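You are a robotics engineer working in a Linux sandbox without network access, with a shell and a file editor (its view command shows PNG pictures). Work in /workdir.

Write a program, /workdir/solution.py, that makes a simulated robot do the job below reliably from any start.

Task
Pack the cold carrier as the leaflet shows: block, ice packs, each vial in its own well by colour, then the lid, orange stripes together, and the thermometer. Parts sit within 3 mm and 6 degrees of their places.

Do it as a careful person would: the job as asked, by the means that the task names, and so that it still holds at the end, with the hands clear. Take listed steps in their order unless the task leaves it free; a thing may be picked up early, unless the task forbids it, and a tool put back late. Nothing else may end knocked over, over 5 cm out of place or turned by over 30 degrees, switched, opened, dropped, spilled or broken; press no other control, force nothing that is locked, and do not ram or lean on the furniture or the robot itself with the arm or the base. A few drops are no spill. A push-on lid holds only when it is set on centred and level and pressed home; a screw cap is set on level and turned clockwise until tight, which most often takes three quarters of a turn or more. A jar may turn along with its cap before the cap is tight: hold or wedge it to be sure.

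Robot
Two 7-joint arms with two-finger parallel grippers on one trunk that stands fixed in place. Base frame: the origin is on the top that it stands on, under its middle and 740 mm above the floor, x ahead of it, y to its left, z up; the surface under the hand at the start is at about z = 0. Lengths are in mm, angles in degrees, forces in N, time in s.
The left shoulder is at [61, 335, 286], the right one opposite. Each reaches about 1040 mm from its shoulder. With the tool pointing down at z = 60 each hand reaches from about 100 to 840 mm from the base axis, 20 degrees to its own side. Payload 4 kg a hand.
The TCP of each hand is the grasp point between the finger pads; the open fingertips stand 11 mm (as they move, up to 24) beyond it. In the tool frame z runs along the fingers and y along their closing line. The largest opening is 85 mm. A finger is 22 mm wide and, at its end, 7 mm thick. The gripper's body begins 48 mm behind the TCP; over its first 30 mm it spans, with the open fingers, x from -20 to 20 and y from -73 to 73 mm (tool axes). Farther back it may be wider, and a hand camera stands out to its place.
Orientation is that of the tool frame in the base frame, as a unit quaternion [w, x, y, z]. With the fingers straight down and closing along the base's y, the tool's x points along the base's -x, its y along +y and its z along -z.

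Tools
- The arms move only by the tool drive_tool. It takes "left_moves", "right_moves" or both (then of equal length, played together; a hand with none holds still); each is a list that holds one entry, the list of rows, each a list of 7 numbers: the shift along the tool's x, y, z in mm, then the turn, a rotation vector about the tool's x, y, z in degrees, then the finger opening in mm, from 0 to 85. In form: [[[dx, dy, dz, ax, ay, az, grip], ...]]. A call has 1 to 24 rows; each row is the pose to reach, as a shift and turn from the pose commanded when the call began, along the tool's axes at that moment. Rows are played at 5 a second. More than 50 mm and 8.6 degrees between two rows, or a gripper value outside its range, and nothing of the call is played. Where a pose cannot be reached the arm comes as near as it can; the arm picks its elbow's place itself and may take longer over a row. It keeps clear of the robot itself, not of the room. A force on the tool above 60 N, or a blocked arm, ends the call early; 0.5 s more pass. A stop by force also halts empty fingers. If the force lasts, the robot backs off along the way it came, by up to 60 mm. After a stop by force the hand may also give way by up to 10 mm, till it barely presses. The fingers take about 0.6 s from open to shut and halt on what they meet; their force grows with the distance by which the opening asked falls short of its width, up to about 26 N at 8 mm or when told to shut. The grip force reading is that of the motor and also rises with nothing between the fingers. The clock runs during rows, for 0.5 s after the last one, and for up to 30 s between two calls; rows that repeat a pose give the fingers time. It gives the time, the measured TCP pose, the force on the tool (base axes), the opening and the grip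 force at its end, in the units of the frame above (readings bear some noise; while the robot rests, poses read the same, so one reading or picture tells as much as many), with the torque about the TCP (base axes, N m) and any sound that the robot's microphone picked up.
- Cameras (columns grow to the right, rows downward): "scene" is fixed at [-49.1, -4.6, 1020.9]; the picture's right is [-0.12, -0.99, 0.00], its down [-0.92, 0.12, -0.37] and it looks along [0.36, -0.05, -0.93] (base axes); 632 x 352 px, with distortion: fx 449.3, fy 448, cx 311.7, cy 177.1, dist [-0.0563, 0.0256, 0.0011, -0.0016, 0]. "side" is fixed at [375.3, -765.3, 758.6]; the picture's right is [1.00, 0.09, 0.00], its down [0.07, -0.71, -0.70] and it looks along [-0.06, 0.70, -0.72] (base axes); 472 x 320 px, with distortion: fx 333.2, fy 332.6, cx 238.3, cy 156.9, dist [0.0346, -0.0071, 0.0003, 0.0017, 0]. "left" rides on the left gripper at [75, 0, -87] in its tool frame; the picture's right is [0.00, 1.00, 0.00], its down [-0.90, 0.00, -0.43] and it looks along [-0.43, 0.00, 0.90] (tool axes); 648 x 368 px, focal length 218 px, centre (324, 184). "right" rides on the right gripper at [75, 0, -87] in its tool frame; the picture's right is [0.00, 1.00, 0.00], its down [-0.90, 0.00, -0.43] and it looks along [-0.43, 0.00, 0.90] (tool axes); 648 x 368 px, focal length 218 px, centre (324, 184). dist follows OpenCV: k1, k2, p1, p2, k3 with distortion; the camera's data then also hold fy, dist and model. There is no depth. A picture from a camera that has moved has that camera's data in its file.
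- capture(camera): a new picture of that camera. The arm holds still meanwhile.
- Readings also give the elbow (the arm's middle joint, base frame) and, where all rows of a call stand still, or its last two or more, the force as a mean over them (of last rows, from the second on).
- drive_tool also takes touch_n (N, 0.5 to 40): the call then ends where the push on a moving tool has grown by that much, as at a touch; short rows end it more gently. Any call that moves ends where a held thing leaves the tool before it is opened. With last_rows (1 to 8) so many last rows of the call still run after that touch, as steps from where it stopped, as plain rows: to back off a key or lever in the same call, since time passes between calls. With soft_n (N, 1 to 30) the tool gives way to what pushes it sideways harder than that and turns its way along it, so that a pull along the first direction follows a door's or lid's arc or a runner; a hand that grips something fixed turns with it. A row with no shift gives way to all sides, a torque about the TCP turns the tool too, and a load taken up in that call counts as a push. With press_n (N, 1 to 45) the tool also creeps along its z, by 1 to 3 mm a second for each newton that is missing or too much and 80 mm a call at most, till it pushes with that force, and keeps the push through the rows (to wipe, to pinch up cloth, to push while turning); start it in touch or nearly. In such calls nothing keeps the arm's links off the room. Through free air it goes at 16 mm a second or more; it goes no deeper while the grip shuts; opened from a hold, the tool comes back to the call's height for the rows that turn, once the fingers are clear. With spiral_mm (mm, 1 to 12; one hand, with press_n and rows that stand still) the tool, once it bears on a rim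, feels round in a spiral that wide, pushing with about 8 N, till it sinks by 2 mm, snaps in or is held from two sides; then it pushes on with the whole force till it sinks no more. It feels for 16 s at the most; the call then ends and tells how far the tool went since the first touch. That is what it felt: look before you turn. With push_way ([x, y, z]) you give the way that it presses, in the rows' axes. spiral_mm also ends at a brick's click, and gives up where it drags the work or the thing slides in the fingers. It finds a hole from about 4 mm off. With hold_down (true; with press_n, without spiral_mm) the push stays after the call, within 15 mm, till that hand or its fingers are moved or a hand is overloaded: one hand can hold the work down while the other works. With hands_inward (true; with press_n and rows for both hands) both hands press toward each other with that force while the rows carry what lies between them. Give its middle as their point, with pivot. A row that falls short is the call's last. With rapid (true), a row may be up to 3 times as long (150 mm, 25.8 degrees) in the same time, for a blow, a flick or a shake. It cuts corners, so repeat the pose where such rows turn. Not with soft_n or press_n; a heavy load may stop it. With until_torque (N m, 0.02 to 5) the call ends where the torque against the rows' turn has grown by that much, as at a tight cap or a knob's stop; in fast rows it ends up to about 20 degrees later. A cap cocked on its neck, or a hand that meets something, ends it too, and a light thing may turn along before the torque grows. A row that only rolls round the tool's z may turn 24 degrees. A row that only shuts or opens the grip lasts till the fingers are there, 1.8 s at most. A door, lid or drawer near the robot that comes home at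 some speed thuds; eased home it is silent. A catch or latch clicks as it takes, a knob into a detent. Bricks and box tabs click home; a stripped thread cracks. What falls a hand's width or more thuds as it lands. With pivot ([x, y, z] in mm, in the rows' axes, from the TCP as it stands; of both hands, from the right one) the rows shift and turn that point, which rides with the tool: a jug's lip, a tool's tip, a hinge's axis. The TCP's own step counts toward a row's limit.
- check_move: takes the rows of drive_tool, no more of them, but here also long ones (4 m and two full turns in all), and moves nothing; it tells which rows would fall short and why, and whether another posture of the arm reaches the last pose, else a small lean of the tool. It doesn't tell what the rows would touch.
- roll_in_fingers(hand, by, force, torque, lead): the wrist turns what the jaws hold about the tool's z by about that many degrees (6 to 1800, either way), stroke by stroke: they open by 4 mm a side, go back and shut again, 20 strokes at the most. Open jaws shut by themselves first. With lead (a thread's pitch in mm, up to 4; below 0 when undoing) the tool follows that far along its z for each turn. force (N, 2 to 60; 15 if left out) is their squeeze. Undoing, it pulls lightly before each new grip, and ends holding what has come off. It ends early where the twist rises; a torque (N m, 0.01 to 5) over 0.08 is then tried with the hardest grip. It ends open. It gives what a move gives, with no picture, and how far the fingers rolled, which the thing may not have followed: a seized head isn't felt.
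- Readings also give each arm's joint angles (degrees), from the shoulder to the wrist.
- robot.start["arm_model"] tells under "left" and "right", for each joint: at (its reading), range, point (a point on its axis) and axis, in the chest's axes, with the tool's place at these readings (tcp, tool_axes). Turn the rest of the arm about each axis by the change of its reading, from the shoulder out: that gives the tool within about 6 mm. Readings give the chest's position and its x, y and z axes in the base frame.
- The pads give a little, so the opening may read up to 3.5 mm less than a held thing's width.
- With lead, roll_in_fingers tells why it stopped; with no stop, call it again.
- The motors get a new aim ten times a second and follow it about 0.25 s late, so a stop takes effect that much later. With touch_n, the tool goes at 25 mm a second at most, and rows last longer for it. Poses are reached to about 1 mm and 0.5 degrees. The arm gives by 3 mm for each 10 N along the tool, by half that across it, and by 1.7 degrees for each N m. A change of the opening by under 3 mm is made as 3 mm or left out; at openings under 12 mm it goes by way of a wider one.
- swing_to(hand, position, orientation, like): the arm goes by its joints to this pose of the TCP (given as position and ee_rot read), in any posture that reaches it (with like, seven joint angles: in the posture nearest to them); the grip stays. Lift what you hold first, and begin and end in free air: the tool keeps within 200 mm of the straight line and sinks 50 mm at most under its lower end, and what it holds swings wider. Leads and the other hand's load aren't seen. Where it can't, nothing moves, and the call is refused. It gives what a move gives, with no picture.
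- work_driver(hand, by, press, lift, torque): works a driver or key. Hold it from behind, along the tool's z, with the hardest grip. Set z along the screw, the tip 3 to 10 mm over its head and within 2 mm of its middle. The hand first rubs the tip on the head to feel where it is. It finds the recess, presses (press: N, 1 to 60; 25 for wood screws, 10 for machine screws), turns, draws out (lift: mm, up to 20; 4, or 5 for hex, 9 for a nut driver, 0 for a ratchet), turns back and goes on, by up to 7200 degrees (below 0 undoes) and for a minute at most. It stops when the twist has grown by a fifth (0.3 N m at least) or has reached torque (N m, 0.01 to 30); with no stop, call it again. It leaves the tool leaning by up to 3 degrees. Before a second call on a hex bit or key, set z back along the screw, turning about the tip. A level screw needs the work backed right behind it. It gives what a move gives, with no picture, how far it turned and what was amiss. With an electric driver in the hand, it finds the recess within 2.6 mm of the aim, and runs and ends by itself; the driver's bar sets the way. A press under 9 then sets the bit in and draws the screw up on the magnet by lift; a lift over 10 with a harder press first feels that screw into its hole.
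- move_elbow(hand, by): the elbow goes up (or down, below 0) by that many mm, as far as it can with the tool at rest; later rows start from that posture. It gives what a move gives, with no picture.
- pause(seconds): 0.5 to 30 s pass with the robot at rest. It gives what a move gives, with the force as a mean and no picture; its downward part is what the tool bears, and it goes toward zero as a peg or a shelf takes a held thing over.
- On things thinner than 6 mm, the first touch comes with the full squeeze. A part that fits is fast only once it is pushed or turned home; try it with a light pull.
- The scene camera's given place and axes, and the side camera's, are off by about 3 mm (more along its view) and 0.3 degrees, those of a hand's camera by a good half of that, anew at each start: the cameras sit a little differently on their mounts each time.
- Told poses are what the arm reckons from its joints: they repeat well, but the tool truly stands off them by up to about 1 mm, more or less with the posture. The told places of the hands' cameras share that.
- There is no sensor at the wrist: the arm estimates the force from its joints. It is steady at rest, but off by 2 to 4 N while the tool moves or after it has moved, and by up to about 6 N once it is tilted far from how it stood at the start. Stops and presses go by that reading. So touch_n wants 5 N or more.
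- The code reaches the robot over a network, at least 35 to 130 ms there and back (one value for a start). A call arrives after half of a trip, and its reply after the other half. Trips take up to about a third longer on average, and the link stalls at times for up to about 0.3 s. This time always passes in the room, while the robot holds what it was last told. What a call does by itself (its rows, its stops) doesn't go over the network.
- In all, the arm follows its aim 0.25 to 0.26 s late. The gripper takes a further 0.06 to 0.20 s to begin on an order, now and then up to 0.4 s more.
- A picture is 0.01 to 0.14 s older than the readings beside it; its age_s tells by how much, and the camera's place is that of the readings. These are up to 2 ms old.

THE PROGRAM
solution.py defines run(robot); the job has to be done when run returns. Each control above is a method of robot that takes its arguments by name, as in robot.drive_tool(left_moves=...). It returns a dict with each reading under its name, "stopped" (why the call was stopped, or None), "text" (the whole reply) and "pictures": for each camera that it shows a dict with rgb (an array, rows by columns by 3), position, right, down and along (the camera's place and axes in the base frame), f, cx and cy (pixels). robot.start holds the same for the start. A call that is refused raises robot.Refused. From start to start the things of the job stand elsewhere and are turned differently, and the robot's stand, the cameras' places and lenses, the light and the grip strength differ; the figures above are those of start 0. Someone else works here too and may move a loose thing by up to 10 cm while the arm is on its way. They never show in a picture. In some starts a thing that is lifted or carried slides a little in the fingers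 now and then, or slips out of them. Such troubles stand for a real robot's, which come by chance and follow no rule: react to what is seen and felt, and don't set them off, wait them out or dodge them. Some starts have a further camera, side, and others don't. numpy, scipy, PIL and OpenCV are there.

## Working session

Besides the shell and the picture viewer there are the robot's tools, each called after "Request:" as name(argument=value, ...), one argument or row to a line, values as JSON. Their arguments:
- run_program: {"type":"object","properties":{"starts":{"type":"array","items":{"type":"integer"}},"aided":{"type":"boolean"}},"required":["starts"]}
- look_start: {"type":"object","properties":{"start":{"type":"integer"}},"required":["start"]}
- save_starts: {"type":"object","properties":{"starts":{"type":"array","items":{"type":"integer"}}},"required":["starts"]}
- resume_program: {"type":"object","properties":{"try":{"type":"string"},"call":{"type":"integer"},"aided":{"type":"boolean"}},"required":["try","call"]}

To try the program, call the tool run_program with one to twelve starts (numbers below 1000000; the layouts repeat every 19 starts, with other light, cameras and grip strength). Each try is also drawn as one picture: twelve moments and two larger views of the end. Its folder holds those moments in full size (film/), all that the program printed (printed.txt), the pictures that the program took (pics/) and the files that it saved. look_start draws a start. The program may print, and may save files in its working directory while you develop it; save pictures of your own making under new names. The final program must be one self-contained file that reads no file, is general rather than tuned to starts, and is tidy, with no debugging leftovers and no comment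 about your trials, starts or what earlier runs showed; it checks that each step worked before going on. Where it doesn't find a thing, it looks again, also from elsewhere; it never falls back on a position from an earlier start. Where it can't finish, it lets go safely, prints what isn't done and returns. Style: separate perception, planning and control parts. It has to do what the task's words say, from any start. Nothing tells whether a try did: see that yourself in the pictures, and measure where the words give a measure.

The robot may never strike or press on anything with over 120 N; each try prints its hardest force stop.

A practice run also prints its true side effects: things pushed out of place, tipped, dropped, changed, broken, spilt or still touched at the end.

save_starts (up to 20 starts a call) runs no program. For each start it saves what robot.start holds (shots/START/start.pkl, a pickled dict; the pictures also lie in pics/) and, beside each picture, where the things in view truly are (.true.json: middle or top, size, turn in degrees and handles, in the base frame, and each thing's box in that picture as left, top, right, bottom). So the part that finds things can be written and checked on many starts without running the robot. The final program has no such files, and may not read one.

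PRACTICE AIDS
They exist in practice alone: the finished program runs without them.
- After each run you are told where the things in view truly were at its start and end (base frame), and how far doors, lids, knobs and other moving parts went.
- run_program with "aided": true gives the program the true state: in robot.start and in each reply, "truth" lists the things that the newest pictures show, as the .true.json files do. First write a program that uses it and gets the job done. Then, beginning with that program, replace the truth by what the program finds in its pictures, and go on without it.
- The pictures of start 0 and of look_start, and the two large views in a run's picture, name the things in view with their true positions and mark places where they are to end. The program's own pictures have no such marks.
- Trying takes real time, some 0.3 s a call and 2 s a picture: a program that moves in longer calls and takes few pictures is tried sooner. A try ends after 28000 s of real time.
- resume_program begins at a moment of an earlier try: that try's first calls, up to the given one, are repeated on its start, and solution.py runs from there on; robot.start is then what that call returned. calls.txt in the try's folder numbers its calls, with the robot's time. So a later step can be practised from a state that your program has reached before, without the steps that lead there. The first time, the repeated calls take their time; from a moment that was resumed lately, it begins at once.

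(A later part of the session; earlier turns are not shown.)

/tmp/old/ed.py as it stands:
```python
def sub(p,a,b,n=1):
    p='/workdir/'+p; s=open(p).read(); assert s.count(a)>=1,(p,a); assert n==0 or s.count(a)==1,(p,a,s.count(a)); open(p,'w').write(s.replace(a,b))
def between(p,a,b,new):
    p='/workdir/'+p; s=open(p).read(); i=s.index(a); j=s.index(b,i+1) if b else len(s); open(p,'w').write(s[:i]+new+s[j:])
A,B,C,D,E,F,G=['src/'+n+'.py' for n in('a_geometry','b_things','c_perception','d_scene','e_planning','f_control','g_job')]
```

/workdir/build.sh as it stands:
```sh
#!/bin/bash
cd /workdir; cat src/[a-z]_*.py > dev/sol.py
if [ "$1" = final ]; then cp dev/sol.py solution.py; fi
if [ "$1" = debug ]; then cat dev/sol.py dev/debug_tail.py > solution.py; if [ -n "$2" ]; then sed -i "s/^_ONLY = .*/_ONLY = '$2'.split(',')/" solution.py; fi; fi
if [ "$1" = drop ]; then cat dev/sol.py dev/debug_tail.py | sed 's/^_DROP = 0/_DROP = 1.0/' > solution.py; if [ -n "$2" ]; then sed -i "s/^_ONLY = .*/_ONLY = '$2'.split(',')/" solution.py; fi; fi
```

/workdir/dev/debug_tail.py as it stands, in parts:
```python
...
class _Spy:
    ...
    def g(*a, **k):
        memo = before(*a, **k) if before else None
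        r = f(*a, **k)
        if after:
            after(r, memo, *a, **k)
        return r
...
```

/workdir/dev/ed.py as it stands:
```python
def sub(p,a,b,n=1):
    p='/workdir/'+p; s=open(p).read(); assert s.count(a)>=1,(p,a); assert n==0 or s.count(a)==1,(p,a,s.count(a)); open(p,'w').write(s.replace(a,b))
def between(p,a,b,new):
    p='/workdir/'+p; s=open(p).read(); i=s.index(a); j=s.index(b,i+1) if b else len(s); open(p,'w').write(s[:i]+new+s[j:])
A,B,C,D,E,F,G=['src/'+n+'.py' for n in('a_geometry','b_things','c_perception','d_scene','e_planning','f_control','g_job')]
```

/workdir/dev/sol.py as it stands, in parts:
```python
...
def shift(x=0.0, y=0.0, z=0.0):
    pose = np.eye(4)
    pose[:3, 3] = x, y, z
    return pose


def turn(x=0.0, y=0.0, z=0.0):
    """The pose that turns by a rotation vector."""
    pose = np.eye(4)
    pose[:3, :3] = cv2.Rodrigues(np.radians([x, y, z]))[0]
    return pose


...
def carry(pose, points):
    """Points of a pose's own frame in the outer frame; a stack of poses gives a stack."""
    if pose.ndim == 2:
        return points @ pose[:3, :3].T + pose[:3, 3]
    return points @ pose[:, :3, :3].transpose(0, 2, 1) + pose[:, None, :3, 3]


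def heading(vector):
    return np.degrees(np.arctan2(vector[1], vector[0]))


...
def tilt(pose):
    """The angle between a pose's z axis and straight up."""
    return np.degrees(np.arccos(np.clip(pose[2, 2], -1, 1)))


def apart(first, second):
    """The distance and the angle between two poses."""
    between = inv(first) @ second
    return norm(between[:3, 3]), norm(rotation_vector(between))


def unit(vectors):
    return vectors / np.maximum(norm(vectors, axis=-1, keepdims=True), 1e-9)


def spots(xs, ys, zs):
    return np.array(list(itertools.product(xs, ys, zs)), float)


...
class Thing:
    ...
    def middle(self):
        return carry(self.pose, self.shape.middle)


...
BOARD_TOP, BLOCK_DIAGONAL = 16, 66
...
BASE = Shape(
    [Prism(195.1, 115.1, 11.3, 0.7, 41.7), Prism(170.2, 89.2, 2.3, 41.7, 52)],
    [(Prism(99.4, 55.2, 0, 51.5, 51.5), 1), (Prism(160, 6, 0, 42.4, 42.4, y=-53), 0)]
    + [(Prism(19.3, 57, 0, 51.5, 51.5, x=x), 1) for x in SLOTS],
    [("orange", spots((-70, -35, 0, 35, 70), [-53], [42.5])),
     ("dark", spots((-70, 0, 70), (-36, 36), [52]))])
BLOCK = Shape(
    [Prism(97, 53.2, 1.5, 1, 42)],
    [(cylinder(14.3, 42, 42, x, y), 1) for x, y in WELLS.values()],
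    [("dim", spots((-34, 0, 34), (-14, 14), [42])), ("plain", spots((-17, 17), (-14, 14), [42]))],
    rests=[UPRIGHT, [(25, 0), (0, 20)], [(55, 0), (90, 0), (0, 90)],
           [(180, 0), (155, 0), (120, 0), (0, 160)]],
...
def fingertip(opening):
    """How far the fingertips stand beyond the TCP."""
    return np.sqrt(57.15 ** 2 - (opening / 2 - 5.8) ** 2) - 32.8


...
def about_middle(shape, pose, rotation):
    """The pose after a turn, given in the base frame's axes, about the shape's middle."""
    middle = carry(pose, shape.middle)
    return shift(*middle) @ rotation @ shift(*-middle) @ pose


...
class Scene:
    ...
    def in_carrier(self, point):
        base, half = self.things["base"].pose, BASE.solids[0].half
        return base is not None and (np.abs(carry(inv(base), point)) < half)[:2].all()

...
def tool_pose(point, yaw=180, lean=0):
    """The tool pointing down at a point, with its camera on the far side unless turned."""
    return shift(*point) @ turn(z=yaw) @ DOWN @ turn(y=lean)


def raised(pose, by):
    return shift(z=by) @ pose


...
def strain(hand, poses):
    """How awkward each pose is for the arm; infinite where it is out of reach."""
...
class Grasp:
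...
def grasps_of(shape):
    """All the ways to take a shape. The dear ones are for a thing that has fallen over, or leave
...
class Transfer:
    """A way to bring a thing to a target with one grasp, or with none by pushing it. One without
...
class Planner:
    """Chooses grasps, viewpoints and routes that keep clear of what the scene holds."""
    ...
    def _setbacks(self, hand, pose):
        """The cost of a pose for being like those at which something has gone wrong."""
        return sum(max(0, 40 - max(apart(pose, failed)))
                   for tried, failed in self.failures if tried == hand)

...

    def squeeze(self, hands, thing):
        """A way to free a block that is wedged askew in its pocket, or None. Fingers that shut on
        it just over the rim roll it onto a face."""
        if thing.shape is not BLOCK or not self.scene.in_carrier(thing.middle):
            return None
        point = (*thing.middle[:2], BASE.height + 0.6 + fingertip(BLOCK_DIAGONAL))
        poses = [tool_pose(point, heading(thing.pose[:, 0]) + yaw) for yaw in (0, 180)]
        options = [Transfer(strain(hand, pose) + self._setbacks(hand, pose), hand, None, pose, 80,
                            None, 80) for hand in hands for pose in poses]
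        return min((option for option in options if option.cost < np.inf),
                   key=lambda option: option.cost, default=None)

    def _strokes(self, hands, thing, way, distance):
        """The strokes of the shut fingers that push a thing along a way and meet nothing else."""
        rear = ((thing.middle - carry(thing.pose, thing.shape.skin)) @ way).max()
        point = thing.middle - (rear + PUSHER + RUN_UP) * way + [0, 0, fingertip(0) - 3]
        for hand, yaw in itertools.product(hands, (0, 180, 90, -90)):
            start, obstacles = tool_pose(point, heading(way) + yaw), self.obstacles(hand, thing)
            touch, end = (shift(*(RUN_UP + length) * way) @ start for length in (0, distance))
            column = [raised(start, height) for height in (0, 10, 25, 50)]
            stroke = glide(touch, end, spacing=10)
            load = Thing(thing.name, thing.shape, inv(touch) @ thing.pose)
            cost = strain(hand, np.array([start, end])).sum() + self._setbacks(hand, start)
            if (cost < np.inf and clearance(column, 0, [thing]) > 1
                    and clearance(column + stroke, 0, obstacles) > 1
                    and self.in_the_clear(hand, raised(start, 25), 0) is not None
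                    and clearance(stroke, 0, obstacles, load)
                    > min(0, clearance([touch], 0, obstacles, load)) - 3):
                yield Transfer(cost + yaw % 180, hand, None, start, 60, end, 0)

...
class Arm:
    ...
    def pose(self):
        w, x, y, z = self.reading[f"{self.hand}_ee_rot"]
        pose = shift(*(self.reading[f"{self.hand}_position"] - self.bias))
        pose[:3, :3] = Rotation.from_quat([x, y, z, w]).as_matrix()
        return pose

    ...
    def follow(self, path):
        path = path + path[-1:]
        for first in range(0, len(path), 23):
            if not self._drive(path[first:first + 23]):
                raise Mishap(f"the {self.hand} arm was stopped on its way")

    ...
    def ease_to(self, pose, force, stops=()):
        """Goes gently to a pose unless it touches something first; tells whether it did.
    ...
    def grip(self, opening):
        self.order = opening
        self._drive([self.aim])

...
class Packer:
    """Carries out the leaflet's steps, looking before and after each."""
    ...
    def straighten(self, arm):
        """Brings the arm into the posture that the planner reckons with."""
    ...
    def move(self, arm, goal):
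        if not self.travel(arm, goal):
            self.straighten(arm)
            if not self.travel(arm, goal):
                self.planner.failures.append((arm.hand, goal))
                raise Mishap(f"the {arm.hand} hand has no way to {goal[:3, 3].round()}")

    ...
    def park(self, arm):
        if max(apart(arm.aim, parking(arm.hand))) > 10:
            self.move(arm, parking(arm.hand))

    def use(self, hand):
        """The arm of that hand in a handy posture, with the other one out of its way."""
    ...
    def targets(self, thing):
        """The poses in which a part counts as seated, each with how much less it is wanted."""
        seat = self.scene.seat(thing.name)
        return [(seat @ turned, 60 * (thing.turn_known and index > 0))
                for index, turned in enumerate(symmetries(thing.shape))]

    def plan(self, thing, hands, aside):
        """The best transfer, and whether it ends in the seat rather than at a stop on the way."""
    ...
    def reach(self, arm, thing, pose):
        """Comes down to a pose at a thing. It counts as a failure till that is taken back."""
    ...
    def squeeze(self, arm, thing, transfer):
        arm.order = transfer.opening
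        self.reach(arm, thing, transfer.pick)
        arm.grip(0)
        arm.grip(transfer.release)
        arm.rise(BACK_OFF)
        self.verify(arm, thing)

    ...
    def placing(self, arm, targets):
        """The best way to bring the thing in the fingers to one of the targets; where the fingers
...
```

```bash
cd /workdir; cp -r src bak/src_5a; cp solution.py bak/final_5a.py; cat > dev/e1.py <<'E'
from ed import *
between(E,'''    def squeeze(self''','''    def _strokes(self''','''    def squeeze(self, hands, thing):
        """A way to free a block that is wedged askew in its pocket, or None.

        One finger shuts on it just over the rim, the other just over the lower edge of the broad
        face that looks up. That one slides on the face and rolls the block onto its side.
        """
        if thing.shape is not BLOCK or not self.scene.in_carrier(thing.middle):
            return None
        to_edge = thing.pose[:3, :3] @ (BLOCK.solids[0].half * np.sign(thing.pose[2, :3])
                                        * [0, -1, 1])
        rise = max(0, thing.middle[2] + to_edge[2] + 0.5 - BASE.height)
        lean = np.degrees(rise / BLOCK_DIAGONAL) * unit(np.cross(to_edge, [0, 0, 1]))
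        tips = shift(*thing.middle[:2], BASE.height + 0.6 + 0.6 * rise) @ turn(*lean)
        poses = [tips @ tool_pose((0, 0, fingertip(BLOCK_DIAGONAL)), heading(lean) + yaw)
                 for yaw in (0, 180)]
        options = [Transfer(strain(hand, pose) + self._setbacks(hand, pose), hand, None, pose, 80,
                            None, 80) for hand in hands for pose in poses]
        return min((option for option in options if option.cost < np.inf),
                   key=lambda option: option.cost, default=None)

''')
sub(E,'''heading(lean) + yaw)
                 for yaw in (0, 180)]''','''heading(to_edge) + yaw)
                 for yaw in (90, -90)]''')
E
cd dev; python3 e1.py; cd ..; ./build.sh; cat > dev/exp_tail.py <<'E'


def run(robot):
    P = Packer(robot)
    S = P.scene
    B = S.things["block"]
    def truth(hand="scene"):
        return {t["name"]: t for t in robot.capture(camera=hand)["truth"]}
    for h in ("left", "right"):
        P.straighten(P.arms[h]); P.park(P.arms[h])
    T = truth()
    c, b = T["cold carrier base"], T["cold block"]
    S.things["base"].pose = shift(*c["centre"][:2], 0) @ turn(z=c["yaw"])
    B.pose = shift(*b["centre"][:2], b["centre"][2] - 21) @ turn(z=b["yaw"])
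    tr, _ = P.plan(B, P.arms, False)
    arm = P.use(tr.hand)
    pick = min((B.pose @ g.pose for g in grasps_of(BLOCK) if tilt(g.pose) > 179 and g.width == 54), key=lambda p: apart(p, tr.pick)[1])
    tr.pick, tr.grasp = pick, Grasp(inv(B.pose) @ pick, 54, 0)
    P.pick(arm, B, tr)
    rng = np.random.default_rng()
    place = P.placing(arm, P.targets(B)).place
    seat = S.seat("block")
    side = rng.choice([-1, 1])
    theta = rng.uniform(22, 36)
    mid = carry(seat, BLOCK.middle)
    turned = shift(*mid) @ shift(*(seat[:3, 1] * side * 3 + [0, 0, 21])) @ turn(*theta * side * seat[:3, 0]) @ shift(*-mid) @ place
    P.move(arm, raised(turned, 45))
    arm.ease_to(raised(turned, -6), 6)
    arm.load = None
    arm.grip(66)
    arm.follow([arm.aim @ shift(z=-25)])
    arm.rise(50)
    for k in range(3):
        t = truth(arm.hand)["cold block"]
        print("theta", round(theta), "state", t["centre"], t["tilt"], t["yaw"])
        if not 15 < t["tilt"] < 80 or k == 2:
            break
        B.pose = shift(*t["centre"]) @ shift(z=1) @ turn(*t["tilt"] * side * seat[:3, 0]) @ seat @ shift(*-seat[:3, :3].T @ seat[:3, 3]) @ shift(*-BLOCK.middle)
        tr = P.planner.squeeze([arm.hand], B)
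        arm.order = 80
        P.reach(arm, B, tr.pick)
        arm.grip(0)
        print("  lean", round(180 - tilt(tr.pick), 1), "width", arm.width, arm.reading[arm.hand + "_ft_force"])
        arm.grip(80)
        arm.rise(60)
E
cat dev/sol.py dev/exp_tail.py > solution.py; cd dev; cat > t355d.py <<'E'
from t355 import *
P=s.Planner(S); seat=S.seat('block')
for ang in (30,38,45,62,-38,142,-142):
    B.pose=s.about_middle(s.BLOCK,s.shift(z=14)@seat,s.turn(*ang*seat[:3,0]))
    t=P.squeeze(['left','right'],B)
    tips=s.carry(s.inv(S.things['base'].pose)@t.pick,np.array([[0,-33,s.fingertip(66)],[0,33,s.fingertip(66)]]))
    cs=s.carry(s.inv(S.things['base'].pose)@B.pose,s.spots([0],(-26.6,26.6),(1,42)))
    print(ang,t.hand,round(t.cost),tips.round(1).tolist(),cs[np.argsort(cs[:,1])][[0,3]].round(1).tolist())
E
python3 t355d.py
```

```text
30 right 13 [[-0.0, 32.4, 54.0], [-0.0, -32.4, 66.2]] [[-0.0, -33.3, 64.0], [-0.0, 33.3, 55.0]]
38 right 9 [[-0.0, 32.8, 53.5], [-0.0, -32.8, 61.1]] [[-0.0, -33.6, 59.3], [-0.0, 33.6, 59.7]]
45 right 5 [[-0.0, 33.0, 53.1], [-0.0, -32.9, 56.6]] [[-0.0, -33.3, 55.2], [-0.0, 33.3, 63.8]]
62 right 2 [[0.0, 33.0, 52.7], [-0.0, -33.0, 52.8]] [[-0.0, -30.6, 45.6], [-0.0, 30.6, 73.4]]
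-38 right 14 [[-0.0, 32.8, 61.1], [-0.0, -32.8, 53.5]] [[-0.0, -33.6, 59.7], [-0.0, 33.6, 59.3]]
142 right 14 [[-0.0, 32.8, 61.1], [-0.0, -32.8, 53.5]] [[-0.0, -33.6, 59.7], [-0.0, 33.6, 59.3]]
-142 right 9 [[-0.0, 32.8, 53.5], [-0.0, -32.8, 61.1]] [[-0.0, -33.6, 59.3], [-0.0, 33.6, 59.7]]
```

Request:
run_program(
  starts=[212,213,220,224,225,221],
  aided=true,
)

```text
start 212: the program ran to its end; ended at 68 s after 41 calls; force stops 0; side effects: none; picture: runs/060_start212/film.png
truly, at the start (base frame, mm): cold carrier base middle [324.0, -65.0, 26.0], turned 7.0 degrees; cold block middle [435.0, -230.0, 37.0], turned 78.0 degrees; cold carrier lid middle [440.0, 214.0, 63.0], turned -90.0 degrees; frozen vial middle [362.0, -233.0, 29.0], turned -90.0 degrees; frozen vial middle [362.0, -308.0, 29.0], turned -90.0 degrees; frozen vial middle [362.0, -383.0, 29.0], turned -90.0 degrees; frozen vial middle [297.0, -233.0, 29.0], turned -90.0 degrees; frozen vial middle [297.0, -308.0, 29.0], turned -90.0 degrees; frozen vial middle [344.0, -447.0, 25.0], turned 108.0 degrees; ice pack middle [300.0, 264.0, 37.0], turned -90.0 degrees; ice pack middle [300.0, 164.0, 37.0], turned -90.0 degrees; dial thermometer middle [540.0, -506.0, 24.0], turned 20.0 degrees; vial board middle [387.0, -308.0, 19.0], turned -90.0 degrees; cold carrier leaflet middle [644.0, -50.0, 133.0], turned -90.0 degrees; ice pack board middle [380.0, 214.0, 8.0], turned -90.0 degrees
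truly, at the end (base frame, mm): cold carrier base middle [324.0, -64.0, 26.0], turned 6.0 degrees; cold block middle [324.0, -69.0, 57.0], turned 6.0 degrees; cold carrier lid middle [440.0, 214.0, 63.0], turned -90.0 degrees; frozen vial middle [362.0, -233.0, 29.0], turned -90.0 degrees; frozen vial middle [362.0, -308.0, 29.0], turned -90.0 degrees; frozen vial middle [362.0, -383.0, 29.0], turned -90.0 degrees; frozen vial middle [297.0, -233.0, 29.0], turned -90.0 degrees; frozen vial middle [297.0, -308.0, 29.0], turned -90.0 degrees; frozen vial middle [344.0, -447.0, 25.0], turned 108.0 degrees; ice pack middle [300.0, 264.0, 37.0], turned -90.0 degrees; ice pack middle [300.0, 164.0, 37.0], turned -90.0 degrees; dial thermometer middle [540.0, -506.0, 24.0], turned 20.0 degrees; vial board middle [387.0, -308.0, 19.0], turned -90.0 degrees; teal t-shirt middle [404.0, 480.0, 49.0], its own corners (two of the hem, then the upper outer ends) [[413.0, 387.0, 10.0], [385.0, 490.0, 7.0], [534.0, 399.0, 17.0], [344.0, 412.0, 6.0]], the middle of its top edge [436.0, 589.0, 10.0], 12% lying open; ice pack board middle [380.0, 214.0, 8.0], turned -90.0 degrees; cold carrier leaflet middle [644.0, -50.0, 133.0], turned -90.0 degrees
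theta 32 state [321.0, -68.0, 71.0] 28 7.0
  lean 22.7 width 50.4 [3.3, -7.9, 2.9]
theta 32 state [324.0, -68.0, 58.0] 42 6.0
  lean 4.3 width 58.0 [-0.3, -6.9, 8.3]
theta 32 state [324.0, -69.0, 57.0] 58 6.0

start 213: the program ran to its end; ended at 80 s after 43 calls; force stops 0; side effects: none; picture: runs/060_start213/film.png
truly, at the start (base frame, mm): cold carrier base middle [325.0, -77.0, 26.0], turned -4.0 degrees; cold block middle [396.0, -228.0, 37.0], turned 110.0 degrees; cold carrier lid middle [399.0, 201.0, 63.0], turned 1.0 degrees; frozen vial middle [297.0, -290.0, 29.0], turned -78.0 degrees; frozen vial middle [313.0, -363.0, 29.0], turned -78.0 degrees; frozen vial middle [328.0, -437.0, 29.0], turned -78.0 degrees; frozen vial middle [233.0, -304.0, 29.0], turned -78.0 degrees; frozen vial middle [249.0, -377.0, 29.0], turned -78.0 degrees; frozen vial middle [193.0, -444.0, 25.0], turned -61.0 degrees; ice pack middle [250.0, 219.0, 37.0], turned -90.0 degrees; ice pack middle [249.0, 119.0, 37.0], turned -90.0 degrees; dial thermometer middle [426.0, -416.0, 28.0], turned -78.0 degrees; cold carrier leaflet middle [594.0, -100.0, 133.0], turned -90.0 degrees; ice pack board middle [330.0, 169.0, 8.0], turned -90.0 degrees; vial board middle [337.0, -358.0, 19.0], turned -78.0 degrees
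truly, at the end (base frame, mm): cold carrier base middle [325.0, -76.0, 26.0], turned -4.0 degrees; cold block middle [324.0, -81.0, 51.0], turned 176.0 degrees; cold carrier lid middle [399.0, 201.0, 63.0], turned 1.0 degrees; frozen vial middle [297.0, -290.0, 29.0], turned -78.0 degrees; frozen vial middle [312.0, -363.0, 29.0], turned -78.0 degrees; frozen vial middle [328.0, -437.0, 29.0], turned -78.0 degrees; frozen vial middle [233.0, -304.0, 29.0], turned -78.0 degrees; frozen vial middle [249.0, -377.0, 29.0], turned -78.0 degrees; frozen vial middle [193.0, -444.0, 25.0], turned -61.0 degrees; ice pack middle [250.0, 219.0, 37.0], turned -90.0 degrees; ice pack middle [249.0, 119.0, 37.0], turned -90.0 degrees; dial thermometer middle [426.0, -416.0, 28.0], turned -78.0 degrees; cold carrier leaflet middle [594.0, -100.0, 133.0], turned -90.0 degrees; ice pack board middle [330.0, 169.0, 8.0], turned -90.0 degrees; teal t-shirt middle [354.0, 430.0, 49.0], its own corners (two of the hem, then the upper outer ends) [[363.0, 337.0, 10.0], [335.0, 440.0, 7.0], [484.0, 349.0, 17.0], [294.0, 362.0, 6.0]], the middle of its top edge [386.0, 539.0, 10.0], 12% lying open; vial board middle [337.0, -358.0, 19.0], turned -78.0 degrees
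theta 30 state [324.0, -77.0, 59.0] 34 176.0
  lean 9.2 width 55.6 [-4.6, -17.3, 16.2]
theta 30 state [325.0, -81.0, 58.0] 45 176.0
  lean 2.8 width 42.0 [0.0, 1.5, 7.5]
theta 30 state [324.0, -81.0, 51.0] 90 176.0

start 220: the program ran to its end; ended at 65 s after 41 calls; force stops 0; side effects: none; picture: runs/060_start220/film.png
truly, at the start (base frame, mm): cold carrier base middle [373.0, -60.0, 26.0], turned -158.0 degrees; cold block middle [436.0, -237.0, 37.0], turned 85.0 degrees; cold carrier lid middle [422.0, 223.0, 63.0], turned -99.0 degrees; frozen vial middle [362.0, -233.0, 29.0], turned -90.0 degrees; frozen vial middle [362.0, -308.0, 29.0], turned -90.0 degrees; frozen vial middle [373.0, -456.0, 25.0], turned -86.0 degrees; frozen vial middle [297.0, -233.0, 29.0], turned -90.0 degrees; frozen vial middle [238.0, -320.0, 25.0], turned -66.0 degrees; frozen vial middle [297.0, -383.0, 29.0], turned -90.0 degrees; ice pack middle [297.0, 237.0, 37.0], turned -85.0 degrees; ice pack middle [305.0, 137.0, 37.0], turned -85.0 degrees; dial thermometer middle [524.0, -449.0, 16.0], turned -97.0 degrees; ice pack board middle [381.0, 194.0, 8.0], turned -85.0 degrees; vial board middle [387.0, -308.0, 19.0], turned -90.0 degrees; cold carrier leaflet middle [644.0, -50.0, 133.0], turned -90.0 degrees
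truly, at the end (base frame, mm): cold carrier base middle [373.0, -60.0, 26.0], turned -158.0 degrees; cold block middle [372.0, -55.0, 51.0], turned 22.0 degrees; cold carrier lid middle [422.0, 223.0, 63.0], turned -99.0 degrees; frozen vial middle [362.0, -233.0, 29.0], turned -90.0 degrees; frozen vial middle [362.0, -308.0, 29.0], turned -90.0 degrees; frozen vial middle [373.0, -456.0, 25.0], turned -86.0 degrees; frozen vial middle [297.0, -233.0, 29.0], turned -90.0 degrees; frozen vial middle [238.0, -320.0, 25.0], turned -66.0 degrees; frozen vial middle [297.0, -383.0, 29.0], turned -90.0 degrees; ice pack middle [297.0, 237.0, 37.0], turned -85.0 degrees; ice pack middle [305.0, 137.0, 37.0], turned -85.0 degrees; dial thermometer middle [524.0, -449.0, 16.0], turned -97.0 degrees; cold carrier leaflet middle [644.0, -50.0, 133.0], turned -90.0 degrees; ice pack board middle [381.0, 194.0, 8.0], turned -85.0 degrees; vial board middle [387.0, -308.0, 19.0], turned -90.0 degrees; teal t-shirt middle [404.0, 480.0, 49.0], its own corners (two of the hem, then the upper outer ends) [[413.0, 387.0, 10.0], [385.0, 490.0, 7.0], [534.0, 399.0, 17.0], [344.0, 412.0, 6.0]], the middle of its top edge [436.0, 589.0, 10.0], 12% lying open
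theta 26 state [373.0, -60.0, 59.0] 33 22.0
  lean 9.7 width 54.1 [-7.1, 9.4, 10.0]
theta 26 state [372.0, -54.0, 59.0] 49 22.0
  lean 1.6 width 42.1 [0.4, -1.8, 11.0]
theta 26 state [372.0, -55.0, 51.0] 90 22.0

start 224: the program ran to its end; ended at 93 s after 65 calls; force stops 0; side effects: none; picture: runs/060_start224/film.png
truly, at the start (base frame, mm): cold carrier base middle [359.0, -86.0, 26.0], turned -2.0 degrees; cold block middle [462.0, -268.0, 37.0], turned -90.0 degrees; cold carrier lid middle [447.0, 208.0, 63.0], turned -90.0 degrees; frozen vial middle [362.0, -233.0, 29.0], turned -90.0 degrees; frozen vial middle [362.0, -308.0, 29.0], turned -90.0 degrees; frozen vial middle [362.0, -383.0, 29.0], turned -90.0 degrees; frozen vial middle [297.0, -233.0, 29.0], turned -90.0 degrees; frozen vial middle [297.0, -308.0, 29.0], turned -90.0 degrees; frozen vial middle [362.0, -467.0, 25.0], turned 2.0 degrees; ice pack middle [307.0, 258.0, 37.0], turned -90.0 degrees; ice pack middle [307.0, 158.0, 37.0], turned -90.0 degrees; dial thermometer middle [462.0, -383.0, 28.0], turned -90.0 degrees; vial board middle [387.0, -308.0, 19.0], turned -90.0 degrees; ice pack board middle [387.0, 208.0, 8.0], turned -90.0 degrees; cold carrier leaflet middle [643.0, -63.0, 133.0], turned -89.0 degrees
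truly, at the end (base frame, mm): cold carrier base middle [359.0, -87.0, 26.0], turned -2.0 degrees; cold block middle [360.0, -82.0, 51.0], turned -1.0 degrees; cold carrier lid middle [447.0, 208.0, 63.0], turned -90.0 degrees; frozen vial middle [362.0, -233.0, 29.0], turned -90.0 degrees; frozen vial middle [362.0, -308.0, 29.0], turned -90.0 degrees; frozen vial middle [362.0, -383.0, 29.0], turned -90.0 degrees; frozen vial middle [297.0, -233.0, 29.0], turned -90.0 degrees; frozen vial middle [297.0, -308.0, 29.0], turned -90.0 degrees; frozen vial middle [362.0, -467.0, 25.0], turned 2.0 degrees; ice pack middle [307.0, 258.0, 37.0], turned -90.0 degrees; ice pack middle [307.0, 158.0, 37.0], turned -90.0 degrees; dial thermometer middle [462.0, -383.0, 28.0], turned -90.0 degrees; vial board middle [387.0, -308.0, 19.0], turned -90.0 degrees; cold carrier leaflet middle [643.0, -63.0, 133.0], turned -89.0 degrees; teal t-shirt middle [404.0, 480.0, 49.0], its own corners (two of the hem, then the upper outer ends) [[413.0, 387.0, 10.0], [385.0, 490.0, 7.0], [534.0, 399.0, 17.0], [344.0, 412.0, 6.0]], the middle of its top edge [436.0, 589.0, 10.0], 12% lying open; ice pack board middle [387.0, 208.0, 8.0], turned -90.0 degrees
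theta 32 state [359.0, -86.0, 59.0] 35 -2.0
  lean 8.7 width 53.2 [-3.2, 12.4, 12.9]
theta 32 state [360.0, -83.0, 57.0] 62 -2.0
  lean 0.0 width 42.0 [0.8, -2.0, 8.8]
theta 32 state [360.0, -82.0, 51.0] 90 -1.0

start 225: the program ran to its end; ended at 77 s after 43 calls; force stops 0; side effects: none; picture: runs/060_start225/film.png
truly, at the start (base frame, mm): cold carrier base middle [395.0, -67.0, 26.0], turned -4.0 degrees; cold block middle [468.0, -281.0, 37.0], turned -76.0 degrees; cold carrier lid middle [447.0, 208.0, 63.0], turned -90.0 degrees; frozen vial middle [353.0, -227.0, 29.0], turned -90.0 degrees; frozen vial middle [353.0, -302.0, 29.0], turned -90.0 degrees; frozen vial middle [353.0, -377.0, 29.0], turned -90.0 degrees; frozen vial middle [288.0, -227.0, 29.0], turned -90.0 degrees; frozen vial middle [288.0, -302.0, 29.0], turned -90.0 degrees; frozen vial middle [330.0, -447.0, 25.0], turned 141.0 degrees; ice pack middle [307.0, 258.0, 37.0], turned -90.0 degrees; ice pack middle [307.0, 158.0, 37.0], turned -90.0 degrees; dial thermometer middle [567.0, -433.0, 24.0], turned 55.0 degrees; vial board middle [378.0, -302.0, 19.0], turned -90.0 degrees; ice pack board middle [387.0, 208.0, 8.0], turned -90.0 degrees; cold carrier leaflet middle [644.0, -50.0, 133.0], turned -90.0 degrees
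truly, at the end (base frame, mm): cold carrier base middle [396.0, -66.0, 26.0], turned -4.0 degrees; cold block middle [396.0, -72.0, 57.0], turned -4.0 degrees; cold carrier lid middle [447.0, 208.0, 63.0], turned -90.0 degrees; frozen vial middle [353.0, -227.0, 29.0], turned -90.0 degrees; frozen vial middle [353.0, -302.0, 29.0], turned -90.0 degrees; frozen vial middle [353.0, -377.0, 29.0], turned -90.0 degrees; frozen vial middle [288.0, -227.0, 29.0], turned -90.0 degrees; frozen vial middle [288.0, -302.0, 29.0], turned -90.0 degrees; frozen vial middle [330.0, -447.0, 25.0], turned 141.0 degrees; ice pack middle [307.0, 258.0, 37.0], turned -90.0 degrees; ice pack middle [307.0, 158.0, 37.0], turned -90.0 degrees; dial thermometer middle [567.0, -433.0, 24.0], turned 55.0 degrees; cold carrier leaflet middle [644.0, -50.0, 133.0], turned -90.0 degrees; vial board middle [378.0, -302.0, 19.0], turned -90.0 degrees; teal t-shirt middle [404.0, 480.0, 49.0], its own corners (two of the hem, then the upper outer ends) [[413.0, 387.0, 10.0], [385.0, 490.0, 7.0], [534.0, 399.0, 17.0], [344.0, 412.0, 6.0]], the middle of its top edge [436.0, 589.0, 10.0], 12% lying open; ice pack board middle [387.0, 208.0, 8.0], turned -90.0 degrees
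theta 26 state [395.0, -67.0, 59.0] 35 -4.0
  lean 8.7 width 58.0 [-3.8, -12.2, 8.7]
theta 26 state [396.0, -70.0, 58.0] 43 -4.0
  lean 3.8 width 59.8 [-2.4, -8.5, 8.4]
theta 26 state [396.0, -72.0, 57.0] 54 -4.0

start 221: the program ran to its end; ended at 66 s after 41 calls; force stops 0; side effects: none; picture: runs/060_start221/film.png
truly, at the start (base frame, mm): cold carrier base middle [428.0, 188.0, 26.0], turned 177.0 degrees; cold block middle [443.0, -26.0, 37.0], turned 15.0 degrees; cold carrier lid middle [526.0, 439.0, 63.0], turned -3.0 degrees; frozen vial middle [362.0, -33.0, 29.0], turned -90.0 degrees; frozen vial middle [362.0, -108.0, 29.0], turned -90.0 degrees; frozen vial middle [350.0, -260.0, 25.0], turned 141.0 degrees; frozen vial middle [297.0, -33.0, 29.0], turned -90.0 degrees; frozen vial middle [297.0, -108.0, 29.0], turned -90.0 degrees; frozen vial middle [297.0, -183.0, 29.0], turned -90.0 degrees; ice pack middle [307.0, 458.0, 37.0], turned -90.0 degrees; ice pack middle [307.0, 358.0, 37.0], turned -90.0 degrees; dial thermometer middle [530.0, -194.0, 19.0], turned -53.0 degrees; vial board middle [387.0, -108.0, 19.0], turned -90.0 degrees; ice pack board middle [387.0, 408.0, 8.0], turned -90.0 degrees; cold carrier leaflet middle [644.0, 150.0, 133.0], turned -90.0 degrees; teal t-shirt middle [404.0, 680.0, 49.0], its own corners (two of the hem, then the upper outer ends) [[413.0, 587.0, 10.0], [385.0, 690.0, 7.0], [534.0, 599.0, 17.0], [344.0, 612.0, 6.0]], the middle of its top edge [436.0, 789.0, 10.0], 12% lying open
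truly, at the end (base frame, mm): cold carrier base middle [429.0, 189.0, 26.0], turned 177.0 degrees; cold block middle [429.0, 184.0, 51.0], turned -3.0 degrees; cold carrier lid middle [526.0, 439.0, 63.0], turned -3.0 degrees; frozen vial middle [362.0, -33.0, 29.0], turned -90.0 degrees; frozen vial middle [362.0, -108.0, 29.0], turned -90.0 degrees; frozen vial middle [350.0, -260.0, 25.0], turned 141.0 degrees; frozen vial middle [297.0, -33.0, 29.0], turned -90.0 degrees; frozen vial middle [297.0, -108.0, 29.0], turned -90.0 degrees; frozen vial middle [297.0, -183.0, 29.0], turned -90.0 degrees; ice pack middle [307.0, 458.0, 37.0], turned -90.0 degrees; ice pack middle [307.0, 358.0, 37.0], turned -90.0 degrees; dial thermometer middle [530.0, -194.0, 19.0], turned -53.0 degrees; cold carrier leaflet middle [644.0, 150.0, 133.0], turned -90.0 degrees; ice pack board middle [387.0, 408.0, 8.0], turned -90.0 degrees; vial board middle [387.0, -108.0, 19.0], turned -90.0 degrees
theta 25 state [428.0, 188.0, 59.0] 33 -3.0
  lean 9.7 width 53.3 [-0.5, -13.0, 10.5]
theta 25 state [429.0, 183.0, 57.0] 53 -3.0
  lean 0.0 width 42.2 [-0.6, 1.5, 12.4]
theta 25 state [429.0, 184.0, 51.0] 90 -3.0
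```

```bash
cd /workdir; cat > dev/e1.py <<'E'
from ed import *
sub(E,'''        to_edge = thing.pose[:3, :3] @ (BLOCK.solids[0].half * np.sign(thing.pose[2, :3])
                                        * [0, -1, 1])
''','''        to_top_corner = BLOCK.solids[0].half * np.sign(thing.pose[2, :3])
        to_edge = thing.pose[:3, :3] @ (to_top_corner * [0, -1, 1])
''')
E
cd dev; python3 e1.py; cd ..; ./build.sh final; cp solution.py bak/final_5.py; cp -r src bak/src_final5; grep -n -i -E "debug|pickle|truth" solution.py; awk 'length>100' solution.py; python3 -m pyflakes solution.py 2>/dev/null; (cd dev; python3 t355d.py | head -3); diff bak/final_4.py solution.py; python3 -c "
import random; random.seed(77)
print([19*random.randrange(100,52000)+l for l in (0,3,4,5,6,7,9,10,14,17,8,1)])"
```

```text
30 right 13 [[-0.0, 32.4, 54.0], [-0.0, -32.4, 66.2]] [[-0.0, -33.3, 64.0], [-0.0, 33.3, 55.0]]
38 right 9 [[-0.0, 32.8, 53.5], [-0.0, -32.8, 61.1]] [[-0.0, -33.6, 59.3], [-0.0, 33.6, 59.7]]
45 right 5 [[-0.0, 33.0, 53.1], [-0.0, -32.9, 56.6]] [[-0.0, -33.3, 55.2], [-0.0, 33.3, 63.8]]
208c208
< BOARD_TOP = 16
---
> BOARD_TOP, BLOCK_DIAGONAL = 16, 66
1030,1036c1030,1035
<         ground = self.ground(middle[None], thing)[0]
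<         if 45 < tilt(pose) < 135:
<             return carry(pose, shape.skin)[:, 2].min() - ground
<         feet = [ground] + [ground - sink for sink in shape.sinks if ground > 10]
<         if thing.name in STEPS and self.in_carrier(middle):
<             feet.append(self.seat(thing.name)[2, 3])
<         return min(middle[2] - shape.middle[2] - np.array(feet), key=abs)
---
>         ground, lying = self.ground(middle[None], thing)[0], 45 < tilt(pose) < 135
>         foot = carry(pose, shape.skin)[:, 2].min() if lying else middle[2] - shape.middle[2]
>         rests = [ground] + [ground - sink for sink in shape.sinks if ground > 10 and not lying]
>         if thing.name in STEPS and self.in_carrier(middle) and (shape is BLOCK or not lying):
>             rests.append(self.seat(thing.name)[2, 3])
>         return min(foot - np.array(rests), key=abs)
1056a1056,1058
>         if shape is BLOCK and any(map(self.in_carrier, places)):  # it may lie on its pocket's floor
>             floor = carry(self.seat("block"), spots(range(-24, 25, 12), (-6, 0, 6), [0]))
>             places = np.vstack([places, floor])
1074c1076
<         """The poses in which a part may be in its hole: seated, or an ice pack jammed askew."""
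---
>         """The poses in which a part may be in its hole: seated, or wedged in it askew."""
1076,1077c1078,1080
<         angles = range(-75, 76, 15) if shape is ICE_PACK else ()
<         return [seat] + [about_middle(shape, shift(z=17) @ seat, turn(*angle * seat[:3, 0]))
---
>         rise, angles = {ICE_PACK: (17, range(-75, 76, 15)),
>                         BLOCK: (12, (-90, -45, -30, 30, 45, 90))}.get(shape, (0, ()))
>         return [seat] + [about_middle(shape, shift(z=rise) @ seat, turn(*angle * seat[:3, 0]))
1488c1491,1492
<     """A way to bring a thing to a target with one grasp, or with none by pushing it."""
---
>     """A way to bring a thing to a target with one grasp, or with none by pushing it. One without
>     a place only squeezes the thing where it is."""
1667c1671
<         reach = thing.shape.reach
---
>         places, reach = places[places[:, 2] < BOARD_TOP + 5], thing.shape.reach
1680d1683
<         room[places[:, 2] > BOARD_TOP + 5] = 0
1730c1733
<         free, before = self.free_spots(thing, thing.middle, tools), thing.pose
---
>         free, before = self.free_spots(thing, thing.middle, SHOULDERS), thing.pose
1740a1744,1763
>     def squeeze(self, hands, thing):
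>         """A way to free a block that is wedged askew in its pocket, or None.
> 
>         One finger shuts on it just over the rim, the other just over the lower edge of the broad
>         face that looks up. That one slides on the face and rolls the block onto its side.
>         """
>         if thing.shape is not BLOCK or not self.scene.in_carrier(thing.middle):
>             return None
>         to_top_corner = BLOCK.solids[0].half * np.sign(thing.pose[2, :3])
>         to_edge = thing.pose[:3, :3] @ (to_top_corner * [0, -1, 1])
>         rise = max(0, thing.middle[2] + to_edge[2] + 0.5 - BASE.height)
>         lean = np.degrees(rise / BLOCK_DIAGONAL) * unit(np.cross(to_edge, [0, 0, 1]))
>         tips = shift(*thing.middle[:2], BASE.height + 0.6 + 0.6 * rise) @ turn(*lean)
>         poses = [tips @ tool_pose((0, 0, fingertip(BLOCK_DIAGONAL)), heading(to_edge) + yaw)
>                  for yaw in (90, -90)]
>         options = [Transfer(strain(hand, pose) + self._setbacks(hand, pose), hand, None, pose, 80,
>                             None, 80) for hand in hands for pose in poses]
>         return min((option for option in options if option.cost < np.inf),
>                    key=lambda option: option.cost, default=None)
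> 
2118c2141,2142
<         return detour or next(self.planner.pushes(tools, thing), None), False
---
>         return (detour or self.planner.squeeze(tools, thing)
>                 or next(self.planner.pushes(tools, thing), None)), False
2153a2178,2179
>         if transfer.place is None:
>             return self.squeeze(arm, thing, transfer)
2176a2203,2210
> 
>     def squeeze(self, arm, thing, transfer):
>         arm.order = transfer.opening
>         self.reach(arm, thing, transfer.pick)
>         arm.grip(0)
>         arm.grip(transfer.release)
>         arm.rise(BACK_OFF)
>         self.verify(arm, thing)
[316578, 407705, 247593, 301345, 242370, 145167, 365892, 594900, 696592, 763133, 298023, 183028]
```

```bash
cd /workdir; cmp solution.py bak/final_5.py && echo same; wc -l solution.py; python3 -c "import ast;ast.parse(open('solution.py').read());print('ok')"
```

```text
same
2411 solution.py
ok
```

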